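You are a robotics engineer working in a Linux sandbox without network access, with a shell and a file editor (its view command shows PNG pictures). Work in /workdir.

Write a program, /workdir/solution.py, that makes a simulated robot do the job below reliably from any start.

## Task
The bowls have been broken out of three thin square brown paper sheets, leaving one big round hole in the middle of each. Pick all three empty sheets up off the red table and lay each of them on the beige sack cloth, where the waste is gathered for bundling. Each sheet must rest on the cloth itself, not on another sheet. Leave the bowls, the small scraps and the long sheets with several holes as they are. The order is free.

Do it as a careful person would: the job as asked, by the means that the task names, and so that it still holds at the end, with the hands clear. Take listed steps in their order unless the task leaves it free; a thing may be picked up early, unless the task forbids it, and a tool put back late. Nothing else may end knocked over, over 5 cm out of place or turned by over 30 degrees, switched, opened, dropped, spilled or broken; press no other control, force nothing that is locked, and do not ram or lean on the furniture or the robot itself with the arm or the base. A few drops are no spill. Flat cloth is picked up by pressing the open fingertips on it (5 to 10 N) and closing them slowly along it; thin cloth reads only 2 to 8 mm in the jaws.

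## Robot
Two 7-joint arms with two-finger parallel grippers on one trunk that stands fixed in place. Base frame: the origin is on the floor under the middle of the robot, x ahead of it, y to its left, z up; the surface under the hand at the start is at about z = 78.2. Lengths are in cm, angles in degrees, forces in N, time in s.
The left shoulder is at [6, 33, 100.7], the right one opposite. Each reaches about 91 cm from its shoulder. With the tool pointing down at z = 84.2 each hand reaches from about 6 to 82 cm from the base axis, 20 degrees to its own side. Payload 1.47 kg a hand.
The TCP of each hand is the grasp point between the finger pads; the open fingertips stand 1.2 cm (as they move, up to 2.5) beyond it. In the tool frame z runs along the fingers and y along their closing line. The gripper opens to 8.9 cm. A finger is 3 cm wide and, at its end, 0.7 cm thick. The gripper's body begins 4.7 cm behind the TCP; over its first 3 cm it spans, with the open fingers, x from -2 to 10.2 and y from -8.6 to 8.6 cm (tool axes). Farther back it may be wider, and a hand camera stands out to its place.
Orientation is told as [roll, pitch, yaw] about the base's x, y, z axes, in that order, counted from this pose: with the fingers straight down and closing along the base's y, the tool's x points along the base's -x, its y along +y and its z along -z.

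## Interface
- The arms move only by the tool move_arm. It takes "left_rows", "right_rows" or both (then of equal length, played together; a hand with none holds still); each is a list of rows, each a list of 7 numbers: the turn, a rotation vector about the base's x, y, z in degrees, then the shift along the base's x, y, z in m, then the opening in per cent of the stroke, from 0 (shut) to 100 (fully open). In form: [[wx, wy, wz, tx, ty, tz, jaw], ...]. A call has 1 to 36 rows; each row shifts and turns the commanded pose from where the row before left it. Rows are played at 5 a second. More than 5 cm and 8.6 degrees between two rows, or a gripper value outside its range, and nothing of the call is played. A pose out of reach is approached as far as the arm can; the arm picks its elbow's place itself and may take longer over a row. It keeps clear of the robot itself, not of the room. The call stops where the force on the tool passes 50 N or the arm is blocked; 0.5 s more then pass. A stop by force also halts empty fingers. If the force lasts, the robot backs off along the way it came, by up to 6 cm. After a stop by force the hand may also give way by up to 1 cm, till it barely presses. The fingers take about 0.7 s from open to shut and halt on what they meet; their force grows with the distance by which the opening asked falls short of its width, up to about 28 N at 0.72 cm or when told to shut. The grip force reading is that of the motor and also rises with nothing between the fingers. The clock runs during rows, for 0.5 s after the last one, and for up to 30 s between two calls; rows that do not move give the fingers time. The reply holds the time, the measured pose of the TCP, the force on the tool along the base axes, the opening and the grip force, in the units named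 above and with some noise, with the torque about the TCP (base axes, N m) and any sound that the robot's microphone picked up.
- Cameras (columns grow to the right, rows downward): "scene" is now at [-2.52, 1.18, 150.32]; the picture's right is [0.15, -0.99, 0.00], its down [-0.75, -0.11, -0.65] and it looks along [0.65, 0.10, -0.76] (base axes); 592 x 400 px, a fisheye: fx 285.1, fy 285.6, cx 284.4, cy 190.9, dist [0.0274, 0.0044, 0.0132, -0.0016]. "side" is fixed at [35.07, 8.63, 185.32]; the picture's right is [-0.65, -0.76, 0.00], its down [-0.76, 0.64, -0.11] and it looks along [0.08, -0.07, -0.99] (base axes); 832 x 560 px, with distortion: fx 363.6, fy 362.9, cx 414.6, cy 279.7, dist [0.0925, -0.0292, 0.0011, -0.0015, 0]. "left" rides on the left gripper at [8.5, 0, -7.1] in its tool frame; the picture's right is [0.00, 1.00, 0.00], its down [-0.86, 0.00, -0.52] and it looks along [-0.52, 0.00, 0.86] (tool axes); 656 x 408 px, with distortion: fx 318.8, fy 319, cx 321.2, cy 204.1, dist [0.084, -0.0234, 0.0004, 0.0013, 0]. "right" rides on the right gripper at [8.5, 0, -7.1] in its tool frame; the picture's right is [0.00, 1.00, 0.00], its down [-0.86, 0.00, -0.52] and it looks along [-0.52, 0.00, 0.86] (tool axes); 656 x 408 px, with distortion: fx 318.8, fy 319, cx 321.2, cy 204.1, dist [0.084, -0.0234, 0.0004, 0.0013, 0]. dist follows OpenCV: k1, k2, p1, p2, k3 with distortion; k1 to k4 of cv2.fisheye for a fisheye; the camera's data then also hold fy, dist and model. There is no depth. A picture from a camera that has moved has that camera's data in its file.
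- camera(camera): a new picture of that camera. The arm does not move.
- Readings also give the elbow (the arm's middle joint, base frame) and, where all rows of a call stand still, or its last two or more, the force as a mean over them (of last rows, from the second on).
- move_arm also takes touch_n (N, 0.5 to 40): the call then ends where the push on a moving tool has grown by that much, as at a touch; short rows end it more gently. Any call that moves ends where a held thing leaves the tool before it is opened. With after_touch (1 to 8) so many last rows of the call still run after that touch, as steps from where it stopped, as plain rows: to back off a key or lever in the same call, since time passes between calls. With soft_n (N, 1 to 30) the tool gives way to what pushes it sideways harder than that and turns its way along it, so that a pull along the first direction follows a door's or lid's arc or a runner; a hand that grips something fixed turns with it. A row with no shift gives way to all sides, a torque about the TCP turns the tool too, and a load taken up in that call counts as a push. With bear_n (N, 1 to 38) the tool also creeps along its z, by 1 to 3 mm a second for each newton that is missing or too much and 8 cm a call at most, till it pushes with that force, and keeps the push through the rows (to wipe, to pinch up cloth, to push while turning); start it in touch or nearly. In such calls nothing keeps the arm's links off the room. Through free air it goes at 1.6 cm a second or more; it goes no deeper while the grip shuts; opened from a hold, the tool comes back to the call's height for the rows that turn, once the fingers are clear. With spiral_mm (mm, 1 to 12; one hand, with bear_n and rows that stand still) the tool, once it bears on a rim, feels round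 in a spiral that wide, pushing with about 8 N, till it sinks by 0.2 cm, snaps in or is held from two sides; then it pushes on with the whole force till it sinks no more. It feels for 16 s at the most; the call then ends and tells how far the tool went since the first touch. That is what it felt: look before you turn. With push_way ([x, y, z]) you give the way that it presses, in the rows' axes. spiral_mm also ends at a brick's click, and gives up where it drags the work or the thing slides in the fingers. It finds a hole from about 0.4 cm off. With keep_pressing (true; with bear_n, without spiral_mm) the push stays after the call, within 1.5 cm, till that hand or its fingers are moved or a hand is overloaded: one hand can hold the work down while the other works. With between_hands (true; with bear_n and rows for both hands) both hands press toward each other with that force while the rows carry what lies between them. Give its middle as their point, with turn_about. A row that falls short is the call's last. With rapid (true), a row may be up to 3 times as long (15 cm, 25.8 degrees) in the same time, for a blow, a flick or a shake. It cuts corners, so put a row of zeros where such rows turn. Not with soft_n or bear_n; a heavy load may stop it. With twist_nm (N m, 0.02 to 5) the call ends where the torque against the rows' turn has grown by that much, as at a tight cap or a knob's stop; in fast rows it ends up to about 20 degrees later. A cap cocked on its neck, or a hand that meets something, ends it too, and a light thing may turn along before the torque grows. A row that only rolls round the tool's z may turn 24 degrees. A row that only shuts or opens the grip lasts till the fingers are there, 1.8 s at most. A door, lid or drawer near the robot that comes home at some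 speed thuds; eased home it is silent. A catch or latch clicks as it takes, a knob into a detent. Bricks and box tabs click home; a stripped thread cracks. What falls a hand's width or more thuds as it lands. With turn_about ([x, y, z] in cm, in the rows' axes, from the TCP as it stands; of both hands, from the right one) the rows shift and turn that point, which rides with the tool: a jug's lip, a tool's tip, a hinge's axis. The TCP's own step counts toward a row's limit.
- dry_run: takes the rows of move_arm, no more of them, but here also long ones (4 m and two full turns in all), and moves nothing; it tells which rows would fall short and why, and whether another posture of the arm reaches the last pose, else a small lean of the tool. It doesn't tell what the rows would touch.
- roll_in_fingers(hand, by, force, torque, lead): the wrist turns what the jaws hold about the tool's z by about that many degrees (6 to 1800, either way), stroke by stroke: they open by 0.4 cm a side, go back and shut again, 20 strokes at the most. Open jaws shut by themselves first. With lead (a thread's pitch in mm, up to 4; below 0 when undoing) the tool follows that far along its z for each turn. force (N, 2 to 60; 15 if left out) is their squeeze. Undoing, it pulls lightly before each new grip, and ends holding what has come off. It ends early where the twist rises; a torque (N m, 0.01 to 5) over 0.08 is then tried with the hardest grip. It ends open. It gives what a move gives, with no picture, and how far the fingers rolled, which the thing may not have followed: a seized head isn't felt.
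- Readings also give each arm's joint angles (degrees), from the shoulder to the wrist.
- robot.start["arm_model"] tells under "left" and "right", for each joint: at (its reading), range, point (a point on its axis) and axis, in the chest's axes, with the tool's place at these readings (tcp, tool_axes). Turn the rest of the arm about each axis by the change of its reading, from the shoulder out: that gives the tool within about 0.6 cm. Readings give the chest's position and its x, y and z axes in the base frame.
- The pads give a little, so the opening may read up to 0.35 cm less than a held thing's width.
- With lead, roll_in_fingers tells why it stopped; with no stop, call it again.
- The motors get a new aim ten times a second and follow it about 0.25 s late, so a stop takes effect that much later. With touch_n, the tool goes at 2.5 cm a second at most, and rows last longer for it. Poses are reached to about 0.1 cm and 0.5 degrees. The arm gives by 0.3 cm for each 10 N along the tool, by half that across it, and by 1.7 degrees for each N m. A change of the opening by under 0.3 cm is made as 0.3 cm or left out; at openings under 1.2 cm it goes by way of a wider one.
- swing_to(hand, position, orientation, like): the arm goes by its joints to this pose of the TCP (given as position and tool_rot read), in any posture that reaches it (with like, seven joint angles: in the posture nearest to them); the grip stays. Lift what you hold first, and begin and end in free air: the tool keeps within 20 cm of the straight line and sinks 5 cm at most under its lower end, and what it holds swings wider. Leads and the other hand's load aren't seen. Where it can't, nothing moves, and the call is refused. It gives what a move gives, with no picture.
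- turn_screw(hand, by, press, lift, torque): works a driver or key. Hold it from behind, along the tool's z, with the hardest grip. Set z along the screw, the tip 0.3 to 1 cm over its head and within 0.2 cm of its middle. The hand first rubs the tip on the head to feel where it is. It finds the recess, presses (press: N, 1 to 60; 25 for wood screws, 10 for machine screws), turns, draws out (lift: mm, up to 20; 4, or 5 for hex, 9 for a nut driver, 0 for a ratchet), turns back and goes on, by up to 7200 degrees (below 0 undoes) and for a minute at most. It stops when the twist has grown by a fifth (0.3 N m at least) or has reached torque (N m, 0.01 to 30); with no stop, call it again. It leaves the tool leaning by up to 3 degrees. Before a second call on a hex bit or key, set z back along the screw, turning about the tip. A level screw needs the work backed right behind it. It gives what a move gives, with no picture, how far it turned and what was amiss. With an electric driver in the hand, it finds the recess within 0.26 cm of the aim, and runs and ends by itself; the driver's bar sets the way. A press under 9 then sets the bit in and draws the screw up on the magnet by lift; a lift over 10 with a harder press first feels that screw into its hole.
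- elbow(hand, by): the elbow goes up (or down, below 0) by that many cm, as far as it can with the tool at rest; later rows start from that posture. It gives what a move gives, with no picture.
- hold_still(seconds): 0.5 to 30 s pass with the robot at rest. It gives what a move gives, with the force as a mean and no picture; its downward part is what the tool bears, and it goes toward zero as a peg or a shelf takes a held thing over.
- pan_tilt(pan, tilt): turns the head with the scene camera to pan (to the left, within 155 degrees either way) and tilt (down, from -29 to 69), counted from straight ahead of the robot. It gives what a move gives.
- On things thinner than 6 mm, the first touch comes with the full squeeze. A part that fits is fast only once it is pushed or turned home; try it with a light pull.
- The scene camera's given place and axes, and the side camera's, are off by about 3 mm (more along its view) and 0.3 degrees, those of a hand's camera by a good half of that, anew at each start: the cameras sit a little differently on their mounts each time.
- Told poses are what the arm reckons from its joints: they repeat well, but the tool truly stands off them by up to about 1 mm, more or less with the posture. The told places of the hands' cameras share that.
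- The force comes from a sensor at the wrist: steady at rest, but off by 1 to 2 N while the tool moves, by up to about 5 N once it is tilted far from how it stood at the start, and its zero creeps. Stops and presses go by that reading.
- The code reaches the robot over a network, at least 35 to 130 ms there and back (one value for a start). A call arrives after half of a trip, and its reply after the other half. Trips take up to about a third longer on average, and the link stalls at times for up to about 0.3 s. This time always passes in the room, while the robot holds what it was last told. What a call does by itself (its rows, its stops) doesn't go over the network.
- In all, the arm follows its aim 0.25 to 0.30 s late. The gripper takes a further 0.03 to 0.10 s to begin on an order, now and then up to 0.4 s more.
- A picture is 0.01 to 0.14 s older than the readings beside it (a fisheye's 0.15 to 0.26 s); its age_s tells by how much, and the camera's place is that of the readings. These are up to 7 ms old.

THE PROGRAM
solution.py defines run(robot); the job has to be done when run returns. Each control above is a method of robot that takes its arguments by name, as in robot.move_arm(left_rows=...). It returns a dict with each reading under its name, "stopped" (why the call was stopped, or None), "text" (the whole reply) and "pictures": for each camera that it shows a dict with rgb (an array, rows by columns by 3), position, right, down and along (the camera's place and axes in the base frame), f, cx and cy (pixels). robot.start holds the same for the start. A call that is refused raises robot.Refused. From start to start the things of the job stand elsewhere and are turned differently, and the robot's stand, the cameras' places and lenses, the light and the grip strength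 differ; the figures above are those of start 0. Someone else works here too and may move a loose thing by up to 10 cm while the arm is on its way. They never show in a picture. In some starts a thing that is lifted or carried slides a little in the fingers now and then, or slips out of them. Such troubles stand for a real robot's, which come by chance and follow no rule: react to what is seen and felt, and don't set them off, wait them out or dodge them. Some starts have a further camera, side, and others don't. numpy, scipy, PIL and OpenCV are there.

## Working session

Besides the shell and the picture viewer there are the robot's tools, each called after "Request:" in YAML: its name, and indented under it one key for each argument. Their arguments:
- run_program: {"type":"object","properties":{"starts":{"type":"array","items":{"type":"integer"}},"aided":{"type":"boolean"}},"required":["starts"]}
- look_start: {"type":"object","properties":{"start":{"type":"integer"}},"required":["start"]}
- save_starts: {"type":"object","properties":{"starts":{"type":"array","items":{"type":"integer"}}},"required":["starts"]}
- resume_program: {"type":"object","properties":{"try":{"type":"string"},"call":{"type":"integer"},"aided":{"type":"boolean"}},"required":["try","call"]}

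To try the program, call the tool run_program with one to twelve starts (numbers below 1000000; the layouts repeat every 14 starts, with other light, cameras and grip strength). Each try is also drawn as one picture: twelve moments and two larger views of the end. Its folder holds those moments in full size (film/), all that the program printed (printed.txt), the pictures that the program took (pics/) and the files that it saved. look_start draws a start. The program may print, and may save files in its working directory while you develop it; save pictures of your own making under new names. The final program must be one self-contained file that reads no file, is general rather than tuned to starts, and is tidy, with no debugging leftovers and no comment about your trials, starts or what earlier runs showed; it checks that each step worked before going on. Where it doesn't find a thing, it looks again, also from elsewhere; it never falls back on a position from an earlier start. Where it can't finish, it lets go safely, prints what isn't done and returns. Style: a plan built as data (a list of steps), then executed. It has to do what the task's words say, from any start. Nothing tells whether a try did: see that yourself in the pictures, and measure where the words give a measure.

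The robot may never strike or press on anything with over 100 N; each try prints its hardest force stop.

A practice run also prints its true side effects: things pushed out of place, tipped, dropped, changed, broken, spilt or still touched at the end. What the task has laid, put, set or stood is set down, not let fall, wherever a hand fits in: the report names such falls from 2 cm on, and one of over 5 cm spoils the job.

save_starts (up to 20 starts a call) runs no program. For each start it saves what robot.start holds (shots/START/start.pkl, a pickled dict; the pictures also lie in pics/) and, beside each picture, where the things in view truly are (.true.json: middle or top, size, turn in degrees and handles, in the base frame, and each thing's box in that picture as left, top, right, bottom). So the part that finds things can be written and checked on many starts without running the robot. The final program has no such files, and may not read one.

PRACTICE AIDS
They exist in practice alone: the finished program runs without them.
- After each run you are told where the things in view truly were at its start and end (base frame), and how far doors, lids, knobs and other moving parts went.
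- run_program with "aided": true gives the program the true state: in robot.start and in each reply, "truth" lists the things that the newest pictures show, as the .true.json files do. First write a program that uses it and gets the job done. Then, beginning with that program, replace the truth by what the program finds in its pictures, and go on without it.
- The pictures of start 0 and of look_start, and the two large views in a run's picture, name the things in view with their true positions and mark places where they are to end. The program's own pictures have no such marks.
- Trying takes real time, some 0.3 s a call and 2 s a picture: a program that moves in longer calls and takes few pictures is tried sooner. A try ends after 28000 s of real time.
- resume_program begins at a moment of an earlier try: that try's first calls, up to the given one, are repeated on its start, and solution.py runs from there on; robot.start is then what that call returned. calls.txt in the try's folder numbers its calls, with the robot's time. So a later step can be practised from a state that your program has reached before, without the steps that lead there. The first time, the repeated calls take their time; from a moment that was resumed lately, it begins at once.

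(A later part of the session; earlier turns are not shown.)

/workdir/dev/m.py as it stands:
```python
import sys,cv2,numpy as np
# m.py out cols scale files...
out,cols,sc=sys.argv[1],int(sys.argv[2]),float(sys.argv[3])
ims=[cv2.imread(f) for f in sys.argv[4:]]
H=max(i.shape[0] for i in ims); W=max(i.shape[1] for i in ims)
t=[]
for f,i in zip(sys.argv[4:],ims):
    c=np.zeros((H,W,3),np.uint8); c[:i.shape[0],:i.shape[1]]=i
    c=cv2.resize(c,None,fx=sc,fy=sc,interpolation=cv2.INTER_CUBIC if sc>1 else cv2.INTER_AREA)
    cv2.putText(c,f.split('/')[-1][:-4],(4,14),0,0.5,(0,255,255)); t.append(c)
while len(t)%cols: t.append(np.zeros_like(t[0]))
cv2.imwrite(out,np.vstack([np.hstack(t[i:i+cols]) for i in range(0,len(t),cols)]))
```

Request:
run_program:
  starts: [21,5,6,9,10]
  aided: true

```text
start 21: the program ran to its end; ended at 401 s after 202 calls; force stops 0; side effects: none; picture: runs/028_start21/film.png
truly, at the start (base frame, cm): pressed paper sheet middle [37.8, 30.3, 78.5], turned -31.0 degrees; sack cloth middle [80.7, -30.9, 79.0], its own corners [[69.3, 0.0, 78.3], [54.2, -44.8, 78.5], [91.3, -62.5, 79.4], [107.5, -14.9, 78.8]], 94% lying open; pressed paper sheet middle [38.7, -10.1, 78.4], turned -152.0 degrees; pressed paper sheet middle [42.8, -42.8, 78.5], turned 78.0 degrees; paper offcut middle [61.3, 16.8, 78.7], turned -89.0 degrees; paper offcut middle [60.2, 22.3, 78.5], turned -90.0 degrees; paper offcut middle [64.6, 14.4, 78.5], turned -86.0 degrees; long paper trimming middle [63.6, 21.0, 79.2], its own corners [[56.8, 26.6, 79.0], [60.0, 22.0, 79.6], [71.0, 16.0, 78.5], [57.9, 27.5, 78.9]], 100% lying open; paper offcut middle [65.1, 18.7, 78.7], turned -90.0 degrees; paper offcut middle [62.4, 23.0, 78.7],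 turned -90.0 degrees; paper offcut middle [63.4, 22.4, 78.9], turned -89.0 degrees; paper offcut middle [62.0, 26.6, 80.9], turned -99.0 degrees; paper offcut middle [61.6, 27.9, 78.4], turned -90.0 degrees; paper offcut middle [70.4, 21.3, 80.6], turned -90.0 degrees
truly, at the end (base frame, cm): pressed paper sheet middle [67.5, -34.0, 80.5], turned -105.0 degrees; sack cloth middle [80.4, -30.9, 78.8], its own corners [[69.6, 0.3, 78.3], [53.5, -45.6, 78.5], [91.0, -62.5, 79.0], [107.6, -15.0, 78.8]], 96% lying open; pressed paper sheet middle [86.4, -46.6, 79.9], turned 162.0 degrees; pressed paper sheet middle [77.9, -14.9, 80.2], turned 78.0 degrees; kitchen scale tare button middle [34.4, 63.5, 80.1], slid to -0.0 (shut 0.0, open 0.2); kitchen scale middle [43.0, 69.0, 79.1], turned -90.0 degrees
truly, parts that move: kitchen scale tare button slides from 0 (shut) to 2 (open) mm: -0 at the start, -0 to -0 on the way, -0 at the end
                                                                                                                                                                                                                                                                                                                                                                                                                                                                                                                                                                                                                                                                                                                                                                                                                                                                                                                                                                                                                                                                                                                                                                                                                                                                                                                                                                                                                                                                                               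                                                                                                                                                                                                                                                                                                                                                                                                                                                                                                                                                                                                                                                                                                                                                                                                                                                                                                                                         
Looking again: the sheet has moved
DROPPED k=2 f=0.81 P(74.5,-12.0,79.9 y-22 t0)
Looking again: test drop
All three sheets lie on the cloth, side by side.

start 5: the program ran to its end; ended at 322 s after 166 calls; force stops 0; side effects: none; picture: runs/028_start5/film.png
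truly, at the start (base frame, cm): pressed paper sheet middle [35.9, 25.0, 78.5], turned -97.0 degrees; sack cloth middle [75.7, -25.9, 79.0], its own corners [[64.3, 5.0, 78.3], [49.2, -39.8, 78.5], [86.3, -57.5, 79.4], [102.5, -9.9, 78.8]], 94% lying open; pressed paper sheet middle [35.5, -4.7, 78.4], turned -122.0 degrees; pressed paper sheet middle [36.8, -33.9, 78.5], turned 168.0 degrees; paper offcut middle [56.3, 21.8, 78.7], turned -89.0 degrees; paper offcut middle [59.6, 19.4, 78.5], turned -86.0 degrees; paper offcut middle [60.1, 23.7, 78.7], turned -90.0 degrees; paper offcut middle [55.2, 27.3, 78.5], turned -90.0 degrees; long paper trimming middle [58.6, 26.0, 79.2], its own corners [[51.8, 31.6, 79.0], [55.0, 27.0, 79.6], [66.0, 21.0, 78.5], [52.9, 32.5, 78.9]], 100% lying open; mobile phone middle [71.7, -62.8, 78.6], turned -114.0 degrees; paper offcut middle [58.4, 27.4, 78.9], turned -89.0 degrees; paper offcut middle [57.4, 28.0, 78.7], turned -90.0 degrees; paper offcut middle [57.0, 31.6, 80.9], turned -99.0 degrees
truly, at the end (base frame, cm): pressed paper sheet middle [75.2, -10.1, 80.0], turned -109.0 degrees; sack cloth middle [75.5, -26.0, 78.9], its own corners [[64.4, 5.1, 78.3], [48.9, -40.4, 78.5], [86.3, -57.5, 79.3], [102.7, -10.0, 79.0]], 95% lying open; pressed paper sheet middle [74.9, -32.5, 80.4], turned -179.0 degrees; pressed paper sheet middle [92.5, -16.8, 79.4], turned 163.0 degrees; kitchen scale tare button middle [29.4, 68.5, 80.1], slid to -0.0 (shut 0.0, open 0.2); kitchen scale middle [38.0, 74.0, 79.1], turned -90.0 degrees
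truly, parts that move: kitchen scale tare button slides from 0 (shut) to 2 (open) mm: -0 at the start, -0 to -0 on the way, -0 at the end
                                                                                                                                                                                                                                                                                                                                                                                                                                                                                                                                                                                                                                                                                                                                                                                                                                                                                                                                                                                                                                                                                                                                                                                                                                                                                                                                                                                                                                                                                                                                                                                                                                                                                                                                                                                                                                                                                                                                                                                                                                                                                                                                                                                                                                                                                                                                                     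                                         
Looking again: the sheet has moved
DROPPED k=0 f=0.83 P(74.6,-34.1,79.7 y-13 t0)
Looking again: test drop
Looking again: no free place on the cloth
All three sheets lie on the cloth, side by side.

start 6: the program ran to its end; ended at 418 s after 214 calls; force stops 0; side effects: none; picture: runs/028_start6/film.png
truly, at the start (base frame, cm): pressed paper sheet middle [39.3, 20.0, 78.5], turned -90.0 degrees; sack cloth middle [80.7, -25.9, 79.0], its own corners [[69.3, 5.0, 78.3], [54.2, -39.8, 78.5], [91.3, -57.5, 79.4], [107.5, -9.9, 78.8]], 94% lying open; pressed paper sheet middle [37.8, -4.3, 78.4], turned 171.0 degrees; pressed paper sheet middle [39.2, -41.3, 78.5], turned 170.0 degrees; paper offcut middle [61.3, 21.8, 78.7], turned -89.0 degrees; paper offcut middle [64.6, 19.4, 78.5], turned -86.0 degrees; paper offcut middle [60.2, 27.3, 78.5], turned -90.0 degrees; paper offcut middle [65.1, 23.7, 78.7], turned -90.0 degrees; long paper trimming middle [63.6, 26.0, 79.2], its own corners [[56.8, 31.6, 79.0], [60.0, 27.0, 79.6], [71.0, 21.0, 78.5], [57.9, 32.5, 78.9]], 100% lying open; paper offcut middle [62.4, 28.0, 78.7], turned -90.0 degrees; paper offcut middle [63.4, 27.4, 78.9], turned -89.0 degrees; paper offcut middle [62.0, 31.6, 80.9], turned -99.0 degrees; paper offcut middle [70.4, 26.3, 80.6], turned -90.0 degrees; paper offcut middle [61.6, 32.9, 78.4], turned -90.0 degrees
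truly, at the end (base frame, cm): pressed paper sheet middle [64.8, -37.1, 80.5], turned -110.0 degrees; sack cloth middle [80.5, -26.0, 78.9], its own corners [[69.4, 5.1, 78.3], [53.7, -40.4, 78.4], [91.2, -57.5, 79.1], [107.6, -9.9, 78.8]], 95% lying open; pressed paper sheet middle [86.5, -41.8, 80.0], turned 165.0 degrees; pressed paper sheet middle [81.1, -13.5, 80.2], turned 161.0 degrees; kitchen scale tare button middle [34.4, 68.5, 80.1], slid to -0.0 (shut 0.0, open 0.2); kitchen scale middle [43.0, 74.0, 79.1], turned -90.0 degrees
truly, parts that move: kitchen scale tare button slides from 0 (shut) to 2 (open) mm: -0 at the start, -0 to -0 on the way, -0 at the end
                                                                                                                                                                                                                                                                                                                                                                                                                                                                                                                                                                                                                                                                                                                                                                                                                                                                                                                                                                                                                                                                                                                                                                                                                                                                                                                                                                                                                                                                                                                                                                                                                                                                                                                                                                             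                                                                                                                                                                                                                                                                                                                                                                                                                                                                                                                                                                                                                                                                                               
DROPPED k=0 f=0.35 P(60.1,-13.1,82.5 y-6 t0)
Looking again: test drop
All three sheets lie on the cloth, side by side.

start 9: the program ran to its end; ended at 354 s after 185 calls; force stops 0; side effects: none; picture: runs/028_start9/film.png
truly, at the start (base frame, cm): pressed paper sheet middle [39.5, 17.0, 78.5], turned 91.0 degrees; sack cloth middle [80.7, -30.9, 79.0], its own corners [[69.3, 0.1, 78.3], [54.2, -44.8, 78.5], [91.3, -62.5, 79.4], [107.5, -14.9, 78.8]], 94% lying open; pressed paper sheet middle [39.5, -6.9, 78.4], turned -90.0 degrees; pressed paper sheet middle [36.6, -33.6, 78.5], turned 94.0 degrees; paper offcut middle [61.3, 16.8, 78.7], turned -89.0 degrees; paper offcut middle [64.6, 14.5, 78.5], turned -86.0 degrees; paper offcut middle [65.1, 18.7, 78.7], turned -90.0 degrees; long paper trimming middle [63.6, 21.0, 79.2], its own corners [[56.8, 26.6, 79.0], [60.0, 22.0, 79.6], [71.0, 16.0, 78.5], [57.9, 27.5, 78.9]], 100% lying open; paper offcut middle [60.2, 22.3, 78.5], turned -90.0 degrees; paper offcut middle [63.4, 22.4, 78.9], turned -89.0 degrees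; paper offcut middle [62.3, 23.0, 78.7], turned -90.0 degrees; paper offcut middle [62.0, 26.6, 80.9], turned -99.0 degrees; paper offcut middle [70.4, 21.3, 80.6], turned -90.0 degrees; paper offcut middle [61.6, 27.9, 78.4], turned -90.0 degrees; long paper trimming middle [74.6, 27.7, 81.6], its own corners [[73.1, 34.4, 80.7], [70.4, 23.7, 81.7], [76.2, 22.4, 82.0], [75.9, 31.3, 81.4]], 100% lying open; foil paper bowl middle [70.9, 31.2, 79.9], turned -60.0 degrees
truly, at the end (base frame, cm): pressed paper sheet middle [86.1, -46.5, 80.0], turned 73.0 degrees; sack cloth middle [80.5, -31.0, 78.8], its own corners [[69.5, 0.1, 78.3], [53.6, -45.5, 78.5], [91.2, -62.5, 79.1], [107.7, -15.0, 78.8]], 96% lying open; pressed paper sheet middle [64.6, -42.0, 80.4], turned -108.0 degrees; pressed paper sheet middle [80.3, -17.9, 80.1], turned 71.0 degrees; kitchen scale middle [43.0, 69.0, 79.1], turned -90.0 degrees
                                                                                                                                                                                                                                                                                                                                                                                                                                                                                                                                                                                                                                                                                                                                                                                                                                                                                                                                                                                                                                                                                                                                                                                                                                                                                                                                                                                                                                                                                                                     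                                                                                                                                                                                                                                                                                                                                                                                                                                                                                                                                                                                                                                                                                                                                                                                                                                                                                                                                                      
DROPPED k=0 f=0.67 P(69.6,-26.9,80.8 y-13 t0)
Looking again: test drop
All three sheets lie on the cloth, side by side.

start 10: the program ran to its end; ended at 387 s after 208 calls; force stops 0; side effects: none; picture: runs/028_start10/film.png
truly, at the start (base frame, cm): pressed paper sheet middle [33.9, 34.1, 78.5], turned -123.0 degrees; sack cloth middle [75.7, -25.9, 79.0], its own corners [[64.3, 5.0, 78.3], [49.2, -39.8, 78.5], [86.3, -57.5, 79.4], [102.5, -9.9, 78.8]], 94% lying open; pressed paper sheet middle [38.9, 4.2, 78.4], turned 179.0 degrees; pressed paper sheet middle [39.1, -34.7, 78.5], turned -177.0 degrees; paper offcut middle [56.3, 21.8, 78.7], turned -89.0 degrees; paper offcut middle [59.6, 19.4, 78.5], turned -86.0 degrees; paper offcut middle [60.1, 23.7, 78.7], turned -90.0 degrees; paper offcut middle [55.2, 27.3,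 78.5], turned -90.0 degrees; long paper trimming middle [58.6, 26.0, 79.2], its own corners [[51.8, 31.6, 79.0], [55.0, 27.0, 79.6], [66.0, 21.0, 78.5], [52.9, 32.5, 78.9]], 100% lying open; paper offcut middle [58.4, 27.4, 78.9], turned -89.0 degrees; paper offcut middle [57.4, 28.0, 78.7], turned -90.0 degrees; paper offcut middle [57.0, 31.6, 80.9], turned -99.0 degrees; paper offcut middle [65.4, 26.3, 80.6], turned -90.0 degrees; paper offcut middle [56.6, 32.9, 78.4], turned -90.0 degrees
truly, at the end (base frame, cm): pressed paper sheet middle [62.4, -30.6, 80.5], turned 161.0 degrees; sack cloth middle [75.4, -26.0, 78.8], its own corners [[64.4, 5.1, 78.3], [48.6, -40.8, 78.5], [86.2, -57.6, 78.9], [102.6, -9.9, 78.8]], 96% lying open; pressed paper sheet middle [81.1, -42.1, 79.8], turned 163.0 degrees; pressed paper sheet middle [74.5, -12.7, 80.2], turned 163.0 degrees; kitchen scale tare button middle [29.4, 68.5, 80.1], slid to -0.0 (shut 0.0, open 0.2); kitchen scale middle [38.0, 74.0, 79.1], turned -90.0 degrees
truly, parts that move: kitchen scale tare button slides from 0 (shut) to 2 (open) mm: -0 at the start, -0 to -0 on the way, -0 at the end
                                                                                                                                                                                                                                                                                                                                                                                                                                                                                                                                                                                                                                                                                                                                                                                                                                                                                                                                                                                                                                                                                                                                                                                                                                                         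                                                                                                                                                                                                                                                                                                                                                                                                                                                                                                                                                                                                                                                                                                                                                                                                                                                                                                                                                                                                                                                                                                                                            
Looking again: the sheet is not to be seen in the hand
DROPPED k=0 f=0.72 P(67.9,-27.3,80.4 y-11 t0)
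While setting the sheet down: test drop
All three sheets lie on the cloth, side by side.
```

```bash
cd /workdir; awk '/ take /{p=1} /DROPPED/{exit} p' runs/028_start10/printed.txt | cut -c1-200; grep -B9 ' take ' runs/028_start10/printed.txt | head -10 | sed -E 's/q\[[^]]*\]//' | cut -c1-170; echo; grep -E 'inspect|take|survey|shift' runs/028_start21/printed.txt | sed -E 's/ t0//g; s/cloth.*gaps/gaps/' | cut -c1-200; echo;  grep -E 'inspect|take|survey|shift|Look' runs/028_start5/printed.txt | sed -E 's/ t0//g; s/edge.*gaps/gaps/' | cut -c1-220; ls runs/028_start10/pics | head -20
```

```text
  62.9 take [] ->  H(8.2,0.0,-2) az 5 w 0.0 dry=1
      . 64.5 r [31.77, 1.99, 86.79] [75.3, 0.3, -90.0] F[-0.1, 0.1, 0.1] w0.0 q[76, 12, 8, 144, -91, 75, 66]  ['[34.1, 4.6, 78.4] -174.0 0']
      TRUTH scene [((33.9, 34.1, 78.5), -123.0, 0), ((34.1, 4.6, 78.4), -174.0, 0), ((39.1, -34.7, 78.5), -177.0, 0)] [[75.7, -25.9, 79.0]]
      . 66.1 r [24.85, 8.36, 86.89] [74.9, 0.7, -78.0] F[0.0, 0.0, -0.1] w0.0 q[81, 14, 13, 141, -93, 76, 65]  ['[34.1, 4.6, 78.4] -174.0 0']
Looking again: the sheet is not to be seen in the hand
      . 70.8 r [60.97, -26.28, 87.24] [70.3, 0.8, -99.5] F[-0.1, 0.2, -0.1] w0.0 q[40, 14, -27, 137, -149, 40, 81]  
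      . 72.0 r [60.95, -26.3, 87.25] [70.3, 0.8, -99.5] F[-0.2, 0.2, 0.0] w6.01 q[40, 14, -27, 137, -149, 40, 81]  
      . 73.9 r [55.1, -25.3, 88.79] [70.3, 0.8, -99.5] F[0.0, 0.1, 0.0] w6.01 q[43, 1, -26, 149, -144, 44, 73]  
      . 75.1 r [55.11, -25.3, 88.78] [70.3, 0.8, -99.5] F[0.0, 0.1, 0.0] w0.0 q[43, 1, -26, 149, -144, 44, 73]  
  49.0 tow [] ->   dry=0
      . 50.4 r [24.74, 9.85, 97.18] [-0.1, 0.1, 0.0] F[0.0, -0.1, 0.0] w4.05   ['[27.8, 10.1, 78.4] -176.0 0']
      . 54.0 rS [30.73, 7.99, 97.17] [60.0, 0.1, -75.1] F[0.0, 0.0, 0.0] w4.05   ['[27.8, 10.1, 78.4] -176.0 0']
      . 55.8 r [16.21, 9.0, 86.55] [59.8, -0.3, -85.1] F[-0.2, 0.7, 0.1] w4.05   ['[27.8, 10.1, 78.4] -176.0 0']
      . 57.0 r [16.18, 8.89, 81.51] [60.0, 0.2, -84.8] F[0.0, 0.1, 0.0] w4.05   
      . 58.6 r [20.48, 9.32, 79.02] [60.0, 0.2, -84.8] F[-0.2, 0.1, -0.2] w4.05   ['[34.1, 4.6, 78.4] -174.0 0']
      . 60.9 r [20.28, 9.19, 83.81] [75.0, 0.6, -85.2] F[0.1, 0.2, -0.2] w1.21   ['[34.1, 4.6, 78.4] -174.0 0']
      . 61.9 r [20.28, 9.19, 83.82] [75.0, 0.6, -85.3] F[-0.1, 0.2, -0.2] w0.0   ['[34.1, 4.6, 78.4] -174.0 0']
      . 62.9 r [22.09, 9.21, 86.77] [74.9, 0.5, -85.2] F[0.0, 0.0, -0.1] w0.0   ['[34.1, 4.6, 78.4] -174.0 0']
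  62.9 take [] ->  H(8.2,0.0,-2) az 5 w 0.0 dry=1

  10.3 survey [] ->  laid [] waiting [P(38.0,30.3,78.5 y-31) P(43.1,-42.8,78.5 y-13) P(38.8,-10.0,78.5 y27)] gaps [] margins [] dry=0
  36.5 survey [] ->  laid [] waiting [P(42.7,34.4,78.5 y-31) P(43.1,-42.8,78.5 y-13) P(38.8,-10.0,78.5 y27)] gaps [] margins [] dry=0
 110.1 take [] ->  H(8.2,0.0,2) az 25 w 0.11 dry=1
 112.0 inspect [] ->  H(8.7,-0.1,3)P(45.3,2.0,84.7 y3 t15) dry=1
 137.1 survey [] ->  laid [P(86.2,-46.7,80.1 y-19)] waiting [P(42.6,34.4,78.5 y-31) P(43.0,-42.7,78.5 y-13)] gaps [] margins [0.4] dry=2
 201.9 take [] ->  H(8.7,0.0,19) az 34 w 0.19 dry=3
 203.9 inspect [] ->  H(9.9,0.1,20)P(45.5,2.2,84.5 y20 t15) dry=3
 227.0 survey [] ->  laid [P(67.6,-34.2,80.1 y-15) P(86.1,-46.7,80.1 y-19)] waiting [P(43.0,-42.7,78.5 y-13)] gaps [3.4] margins [-0.1, -0.1] dry=4
 341.6 take [] ->  H(8.7,0.0,-19) az 0 w 0.15 dry=5
 343.5 inspect [] ->  H(9.0,-0.7,-21)P(45.0,1.3,84.6 y-21 t15) dry=5
 372.5 survey [] ->  laid [P(67.5,-34.3,80.1 y-14) P(86.1,-46.6,80.1 y-19)] waiting [P(70.8,-11.3,80.0 y-15)] gaps [3.2] margins [-1.4, -0.2] dry=6
 394.9 shift [[78.16, -14.77, 78.78]] ->   dry=6
 401.0 survey [] ->  laid [P(67.5,-34.3,80.1 y-14) P(77.8,-15.1,80.1 y-12) P(86.1,-46.7,80.1 y-19)] waiting [] gaps [3.3, 3.3, 10.5] margins [-0.2, 1.1, 0.9] dry=6

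  15.2 survey [] ->  laid [] waiting [P(36.3,25.5,78.5 y-7) P(36.9,-33.4,78.5 y-13) P(35.6,-4.3,78.5 y-32)] cloth P(75.7,-26.3,78.7 y-20 h20.1,25.0) gaps [] margins [] dry=0
Looking again: the sheet has moved
  38.8 survey [] ->  laid [] waiting [P(36.9,-33.4,78.5 y-13) P(37.8,31.7,78.5 y-7) P(35.7,-4.3,78.5 y-32)] cloth P(75.7,-26.3,78.7 y-20 h20.1,25.0) gaps [] margins [] dry=0
  95.7 take [] ->  H(9.0,0.0,23) az 35 w 0.2 dry=1
  97.9 inspect [] ->  H(10.2,0.5,20)P(40.8,2.5,84.4 y20 t15) dry=1
Looking again: test drop
 126.2 survey [] ->  laid [P(75.1,-32.7,80.0 y-1)] waiting [P(36.9,-33.4,78.5 y-13) P(37.8,31.7,78.5 y-7)] cloth P(75.7,-26.3,78.8 y-20 h20.1,25.0) gaps [] margins [7.4] dry=2
 187.5 take [] ->  H(8.3,0.0,-9) az -0 w 0.12 dry=3
 189.4 inspect [] ->  H(9.2,0.3,-9)P(40.5,2.2,84.6 y-9 t15) dry=3
 211.2 survey [] ->  laid [P(75.0,-10.3,80.0 y-18) P(74.9,-32.5,80.0 y-1)] waiting [P(36.9,-33.4,78.5 y-13)] cloth P(75.5,-26.3,78.8 y-20 h20.4,25.1) gaps [2.4] margins [1.2, 7.6] dry=4
 290.5 take [] ->  H(8.3,0.0,-7) az 0 w 0.12 dry=5
 292.3 inspect [] ->  H(9.4,0.5,-7)P(40.7,2.5,84.4 y-7 t15) dry=5
 314.9 survey [] ->  laid [P(75.0,-10.3,80.0 y-18) P(74.8,-32.4,80.0 y-1)] waiting [P(91.6,-16.8,80.0 y-18) P(105.4,-25.7,78.9 y42)] cloth P(75.5,-26.2,78.8 y-20 h20.4,25.0) gaps [2.4] margins [1.1, 7.6] dry=6
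Looking again: no free place on the cloth
 322.0 survey [] ->  laid [P(75.1,-10.4,80.0 y-18) P(74.8,-32.6,80.0 y-1) P(91.6,-17.0,80.0 y-18)] waiting [] cloth P(75.4,-26.4,78.8 y-20 h20.3,25.1) gaps [2.4, 0.2, 0.2] margins [1.1, 7.6, -0.9] dry=6
Looking again: the sheet has moved
Looking again: test drop
Looking again: no free place on the cloth
000_left.json
000_left.png
000_right.json
000_right.png
000_scene.json
000_scene.png
000_side.json
000_side.png
006_scene.json
006_scene.png
008_right.json
008_right.png
011_right.json
011_right.png
016_right.json
016_right.png
022_right.json
022_right.png
026_right.json
026_right.png
```

```bash
cd /workdir; awk '$2>305 && $2<323' runs/028_start5/calls.txt | grep camera; ls runs/028_start5/pics/*.png | tail -4; cd dev; python3 m.py v.png 2 1.2 $(ls ../runs/028_start5/pics/*right.png | tail -2); cat chk.py | head -30
```

```text
160 311.8 s camera
162 314.9 s camera
164 318.2 s camera
166 322.0 s camera
runs/028_start5/pics/189_scene.png
runs/028_start5/pics/191_right.png
runs/028_start5/pics/193_scene.png
runs/028_start5/pics/195_right.png
import sys,json
exec(open('p1_head.py').read()+open('p2_vision.py').read())
from PIL import Image
def load(f):
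    p=json.load(open(f.replace('.png','.json'))); p['rgb']=np.array(Image.open(f).convert('RGB')); return p
if __name__=='__main__':
    f=sys.argv[1]; x,y,yaw=map(float,sys.argv[2:5]); view=View(load(f)); sheet=level([x,y,78.46],yaw)
    points = sheet.grid(0.5).reshape(-1, 3)
    radius = np.linalg.norm(sheet.local(points), axis=1)
    yellow, light = view.sample(points, view.yellow, view.light)
    seen = light > 90
    paper = yellow[seen & (radius > HOLE_RADIUS + 0.6) & (sheet.depth(points) > 0.6)]
    hole = yellow[seen & (radius < HOLE_RADIUS - 0.8)]
    print(len(paper),np.mean(paper>BROWN),np.percentile(paper,[5,25,50]),len(hole),np.mean(hole>BROWN),np.percentile(hole,[50,80,95]))
    fit=fit_sheet(view,sheet); print(fit and (fit.centre,fit.yaw))
    im=view.picture['rgb'].copy(); im2=np.dstack([np.clip(view.yellow*1000+50,0,255)]*3).astype(np.uint8); im2[view.yellow>BROWN,2]=0
    u,v=view.pixels(sheet.world(sheet_outline()[0]))
    for a,b in zip(u,v): cv2.circle(im,(int(a),int(b)),1,(0,255,255),-1)
    Image.fromarray(np.hstack([im,im2])).save('v.png')
```

View /workdir/dev/v.png

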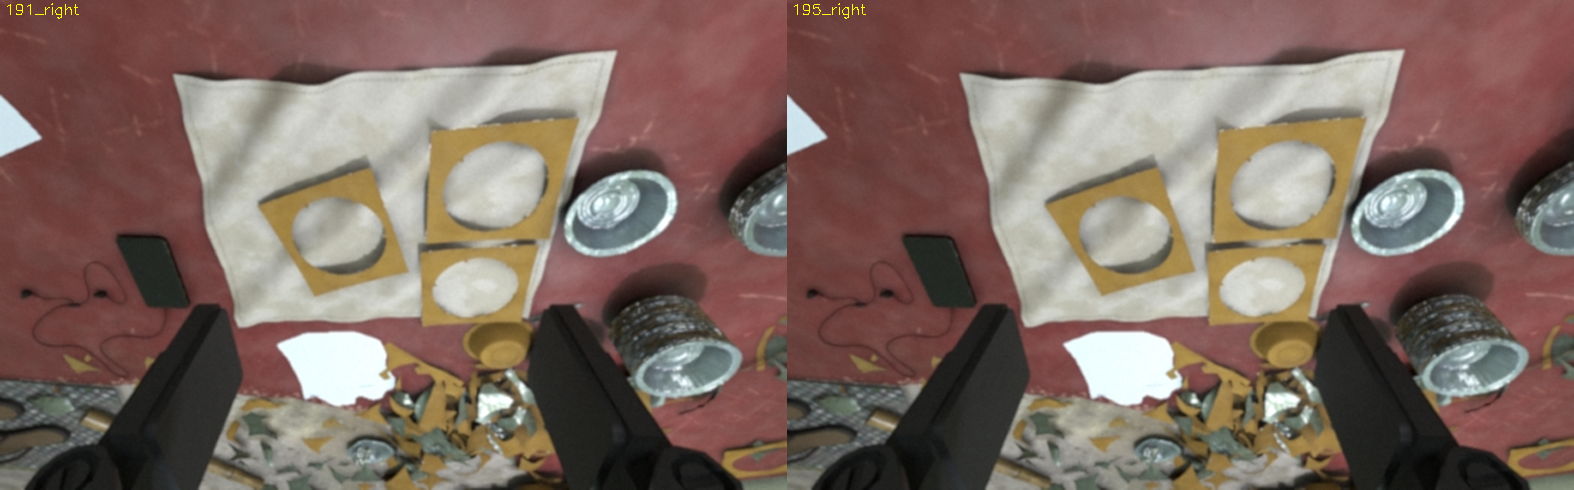

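```bash
cd /workdir/dev && cat build.sh && wc -l p*.py && cat p1_head.py p2_vision.py
```

```text
#!/bin/sh
cd /workdir/dev
P="p1_head.py p2_vision.py p3_arms.py p4_plan.py p5_job.py"
if [ "$1" = final ]; then cat $P > ../solution.py
else cat $P p9_debug.py $2 > ../solution.py; fi
python3 -c "import ast;ast.parse(open('/workdir/solution.py').read())"
   60 p1_head.py
  250 p2_vision.py
  142 p3_arms.py
  404 p4_old.py
  158 p4_plan.py
  352 p5_job.py
   60 p9_debug.py
 1426 total
"""Lay the three holed paper sheets side by side on the sack cloth.

A sheet is too thin to pinch off the table, so it is slid by its hole part way over the
table's front edge, taken there by its faces, carried low, and laid down far edge first.
Lengths are in cm, angles in degrees, places in the robot's base frame.
"""
from dataclasses import dataclass

import cv2
import numpy as np
from scipy import ndimage
from scipy.optimize import least_squares
from scipy.spatial.transform import Rotation

UP = np.array([0.0, 0.0, 1.0])

SHEET_COUNT = 3
HALF_SIDE = 8.8
HOLE_RADIUS = 6.7
SHEET_RISE = 0.25           # a sheet's middle plane over the table
CLOTH_RISE = 0.5            # the cloth's hem over the table
LAID_RISE = 1.8             # a sheet's middle plane on the wavy cloth
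TABLE_GUESS = 78.2          # replaced by the height felt at the first touch

BROWN = 0.065               # yellowness, over the table's, from which a pixel is paper
RED = 0.06                  # redness from which a pixel is table


class Failed(Exception):
    """A step did not do what it should."""


def turn(axis, degrees):
    return Rotation.from_euler(axis, degrees, degrees=True).as_matrix()


def heading(degrees):
    return turn("z", degrees)[:, 0]


def bearing(way):
    return float(np.degrees(np.arctan2(way[1], way[0])))


def wrap(degrees, period):
    return (degrees + period / 2) % period - period / 2


def on_level(point, z):
    return np.array([point[0], point[1], z], float)


def apart(a, b):
    return float(np.hypot(a[0] - b[0], a[1] - b[1]))


def without(thing, things):
    return [other for other in things if other is not thing]


# ---------------------------------------------------------------------------- seeing

@dataclass
class Patch:
    """A flat rectangle: its middle, its axes (columns, the last one normal), its half sides."""
    centre: np.ndarray
    axes: np.ndarray
    half: tuple = (HALF_SIDE, HALF_SIDE)

    @property
    def yaw(self):
        return bearing(self.axes[:, 0])

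    def world(self, local):
        return self.centre + np.asarray(local, float) @ self.axes[:, :2].T

    def local(self, points):
        return (np.asarray(points, float) - self.centre) @ self.axes[:, :2]

    def corners(self):
        return self.world(np.array([[1, 1], [-1, 1], [-1, -1], [1, -1]]) * self.half)

    def grid(self, cell):
        """Points all over the patch; the first index runs along its first axis."""
        a, b = (np.arange(-h, h + cell / 2, cell) for h in self.half)
        return self.world(np.stack(np.meshgrid(a, b, indexing="ij"), axis=-1))

    def depth(self, points):
        """How far inside the outline points lie (below 0: outside)."""
        return (np.array(self.half) - np.abs(self.local(points))).min(-1)

    def margin(self, other):
        """How far the other patch stays inside this one (below 0: it sticks out)."""
        return float(self.depth(other.corners()).min())

    def gap(self, other):
        """The clear width between two patches, seen from above (below 0: they overlap)."""
        ways = np.array([heading(p.yaw + k) for p in (self, other) for k in (0, 90)]).T
        a, b = self.corners() @ ways, other.corners() @ ways
        return float(np.maximum(a.min(0) - b.max(0), b.min(0) - a.max(0)).max())


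def level(centre, yaw=0.0, half=(HALF_SIDE, HALF_SIDE)):
    return Patch(np.array(centre, float), turn("z", yaw), half)


class View:
    """One picture, with its colours split into the measures that tell the things apart."""

    def __init__(self, picture):
        self.picture = picture
        self.position = np.array(picture["position"], float)
        self.axes = np.array([picture[k] for k in ("right", "down", "along")], float).T
        r, g, b = cv2.split(cv2.GaussianBlur(picture["rgb"].astype(np.float32), (0, 0), 0.7))
        self.light = r + g + b
        self.red = (r - g) / (self.light + 100)
        self.yellow = (g - b) / (self.light + 100)
        table = (self.red > RED) & (self.red > 2 * self.yellow)
        if table.sum() > 500:
            self.yellow -= np.median(self.yellow[table])

    def pixels(self, points):
        """Columns and rows of base-frame points; far outside where the lens cannot see them."""
        p = self.picture
        x, y, z = np.moveaxis((points - self.position) @ self.axes, -1, 0)
        k = list(p.get("dist", [])) + [0.0] * 5
        off = np.arctan2(np.hypot(x, y), z)
        if p.get("model") == "fisheye":
            seen = off < 1.1
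            bent = off * np.polyval([k[3], k[2], k[1], k[0], 1.0], off ** 2)
            u, v = (w * bent / np.maximum(np.hypot(x, y), 1e-9) for w in (x, y))
        else:
            seen = off < 0.95
            a, b = (np.where(seen, w / np.maximum(z, 1e-9), 0.0) for w in (x, y))
            r2 = a * a + b * b
            gain = np.polyval([k[4], k[1], k[0], 1.0], r2)
            u = a * gain + 2 * k[2] * a * b + k[3] * (r2 + 2 * a * a)
            v = b * gain + 2 * k[3] * a * b + k[2] * (r2 + 2 * b * b)
        return (np.where(seen, p["f"] * u + p["cx"], -99.0),
                np.where(seen, p.get("fy", p["f"]) * v + p["cy"], -99.0))

    def sample(self, points, *layers):
        """The layers' values at base-frame points, NaN outside the picture."""
        columns, rows = self.pixels(points)
        values = [ndimage.map_coordinates(layer, [rows, columns], order=1, cval=np.nan)
                  for layer in layers]
        return values if len(values) > 1 else values[0]


def sheet_template(yaw, cell):
    """Weights that sum to 1 over a brown square with a clear hole and clear surroundings."""
    span = np.arange(-16, 16 + cell / 2, cell)
    local = np.stack(np.meshgrid(span, span, indexing="ij"), axis=-1) @ turn("z", yaw)[:2, :2]
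    radius, box = np.linalg.norm(local, axis=-1), np.abs(local).max(-1)
    paper = (radius > HOLE_RADIUS + 0.2) & (box < HALF_SIDE - 0.2)
    hole = radius < HOLE_RADIUS - 1.0
    around = (box > HALF_SIDE + 1.0) & (box < HALF_SIDE + 2.4)
    weights = paper / paper.sum() - 0.7 * hole / hole.sum() - 0.5 * around / around.sum()
    return weights.astype(np.float32)


def find_sheets(view, area, least=0.4):
    """The sheets that lie in the plane of a patch, best match first."""
    cell, yaws = 0.5, np.arange(-45, 45, 5.0)
    points = area.grid(cell)
    brown = (view.sample(points, view.yellow) > BROWN).astype(np.float32)
    scores = np.array([cv2.filter2D(brown, -1, sheet_template(yaw, cell),
                                    borderType=cv2.BORDER_CONSTANT) for yaw in yaws])
    sheets = []
    while scores.max() > least:
        k, i, j = np.unravel_index(scores.argmax(), scores.shape)
        sheets.append(Patch(points[i, j], area.axes @ turn("z", yaws[k])))
        scores[:, np.linalg.norm(points - points[i, j], axis=-1) < 7.0] = 0.0
    return sheets


def sheet_outline():
    """Points along a sheet's sides and hole, and the way off the paper at each."""
    along = np.linspace(-7.5, 7.5, 16)
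    sides = [heading(a)[:2] for a in (0, 90, 180, 270)]
    spokes = [heading(a)[:2] for a in np.arange(0, 360, 6)]
    points = [HALF_SIDE * n + t * np.array([-n[1], n[0]]) for n in sides for t in along]
    points += [HOLE_RADIUS * n for n in spokes]
    return np.array(points), np.array([n for n in sides for _ in along] + [-n for n in spokes])


def trace_outline(view, sheet, reach):
    """Which outline points have a paper edge within reach, and where those edges are."""
    points, ways = sheet_outline()
    offsets = np.linspace(-reach, reach, 31)
    probes = sheet.world(points[:, None] + offsets[:, None] * ways[:, None])
    profile = view.sample(probes, view.yellow)
    inner, outer = profile[:, :3].mean(1), profile[:, -3:].mean(1)
    found = (inner > BROWN) & (inner - outer > 0.035) & np.isfinite(profile).all(1)
    share = np.clip((profile[found] - outer[found, None]) / (inner - outer)[found, None], 0, 1)
    shift = reach * (2 * share.mean(1) - 1)
    return found, sheet.world(points[found] + shift[:, None] * ways[found])


def fit_sheet(view, sheet, least=0.3):
    """Shift and turn a sheet in its plane until its outline fits the picture, or None.

    Blur makes the paper look narrower at every edge, and an error in height scales it.
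    """
    _, ways = sheet_outline()
    on_hole = np.arange(len(ways)) >= 64

    def changed(change):
        return Patch(sheet.world(change[:2]), sheet.axes @ turn("z", change[2]))

    def misses(change):
        blur, scale = change[3:]
        hits = changed(change).local(edges) * (1 + scale)
        return blur + np.where(on_hole[found], HOLE_RADIUS - np.linalg.norm(hits, axis=1),
                               (hits * ways[found]).sum(1) - HALF_SIDE)

    best = np.zeros(5)
    for reach in (1.5, 1.4, 1.2):
        found, edges = trace_outline(view, changed(best), reach)
        if found.mean() < least * 0.6:
            return None
        best = least_squares(misses, best, loss="cauchy", f_scale=0.25,
                             bounds=([-3, -3, -20, -0.4, -0.08], [3, 3, 20, 0.5, 0.08])).x
    return changed(best) if (np.abs(misses(best)) < 0.5).sum() >= least * len(ways) else None


def measure_sheets(view, area):
    fits = [fit_sheet(view, sheet) for sheet in find_sheets(view, area)]
    return [sheet for sheet in fits if sheet]


def find_edge(view, z, y_from, y_to):
    """The table's front edge as the factors of x = a * y + b, or None."""
    cell = 0.1
    strip = Patch(np.array([32.0, (y_from + y_to) / 2, z]), np.eye(3), (20, (y_to - y_from) / 2))
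    points = strip.grid(cell)[:, ::5]
    red, yellow = view.sample(points, view.red, view.yellow)
    table = ndimage.binary_opening((red > RED) & (yellow < 0.035), np.ones((12, 1)))
    rows, columns = table.argmax(0), np.arange(table.shape[1])
    before = np.maximum(rows - 8, 0)
    bare = (rows > 8) & (red[before, columns] < 0.7 * RED)
    x, y = points[rows[bare], columns[bare], :2].T
    if len(x) < 12:
        return None
    lines = [(a, b) for a in np.linspace(-0.15, 0.15, 31) for b in (x - a * y)[::2]]
    near = max((np.abs(x - a * y - b) < 0.35 for a, b in lines), key=np.sum)
    if near.sum() < max(12, 0.5 * len(x)) or np.ptp(y[near]) < 12:
        return None
    return np.polyfit(y[near], x[near], 1)


def fit_rectangle(points, votes, patch):
    """Turn a patch and move its sides, so that it holds the largest sum of votes."""
    near = np.all(np.abs(patch.local(points)) < np.array(patch.half) + 7, axis=-1) & (votes != 0)
    points, votes = points[near], votes[near]
    fits = []
    for yaw in patch.yaw + np.arange(-8, 8.1, 0.5):
        frame = Patch(patch.centre, turn("z", yaw))
        local = frame.local(points)
        bounds = np.array([[-h, h] for h in patch.half])
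        for axis in (0, 1, 0, 1):
            low, high = bounds[1 - axis]
            band = (local[:, 1 - axis] > low) & (local[:, 1 - axis] < high)
            order = np.argsort(local[band, axis])
            places, total = local[band, axis][order], np.cumsum(votes[band][order])
            start = np.where(places < 0, total, np.inf).argmin()
            end = np.where(places > 0, total, -np.inf).argmax()
            bounds[axis] = places[start], places[end]
        fits.append((total[end] - total[start],
                     Patch(frame.world(bounds.mean(1)), frame.axes, tuple(np.ptp(bounds, 1) / 2))))
    return max(fits, key=lambda fit: fit[0])[1]


def find_cloth(view, z, sheets, rough=None):
    """The largest beige rectangle in reach; its first axis points away from the robot."""
    cell = 0.5
    points = Patch(np.array([80.0, 0.0, z]), np.eye(3), (50, 80)).grid(cell)
    red, yellow, light = view.sample(points, view.red, view.yellow, view.light)
    covered = np.zeros(red.shape, bool)
    for sheet in sheets:
        covered |= np.abs(sheet.local(points)).max(-1) < HALF_SIDE + 1.0
    table = (red > RED) & (yellow < 0.035)
    if not table.any():
        return None
    usual = np.median(light[table])
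    beige = (red - yellow < 0.45 * np.median((red - yellow)[table])) & (light > 1.1 * usual)
    beige &= (yellow > -0.005) & (yellow < BROWN) & ~covered
    if rough is None:
        solid = ndimage.binary_opening(ndimage.binary_closing(beige | covered, iterations=2),
                                       iterations=6)
        labels, count = ndimage.label(solid)
        if not count:
            return None
        largest = 1 + np.argmax(ndimage.sum(beige, labels, range(1, count + 1)))
        spots = points[labels == largest][:, :2].astype(np.float32)
        middle, sides, angle = cv2.minAreaRect(spots)
        yaw = wrap(angle, 90)
        sides = sides[::-1] if round((angle - yaw) / 90) % 2 else sides
        rough = Patch(on_level(middle, z), turn("z", yaw), (sides[0] / 2, sides[1] / 2))
    hidden = covered | ~(light > 0.45 * usual)
    votes = np.where(hidden, 0.0, np.where(beige, 1.0, -1.0))
    if min(rough.half) < HALF_SIDE:
        return None
    cloth = fit_rectangle(points, votes, fit_rectangle(points, votes, rough))
    inside = np.all(np.abs(cloth.local(points)) < cloth.half, axis=-1)
    if min(cloth.half) < 1.8 * HALF_SIDE or votes[inside].sum() < 0.6 * (~hidden)[inside].sum():
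        return None
    return cloth
```

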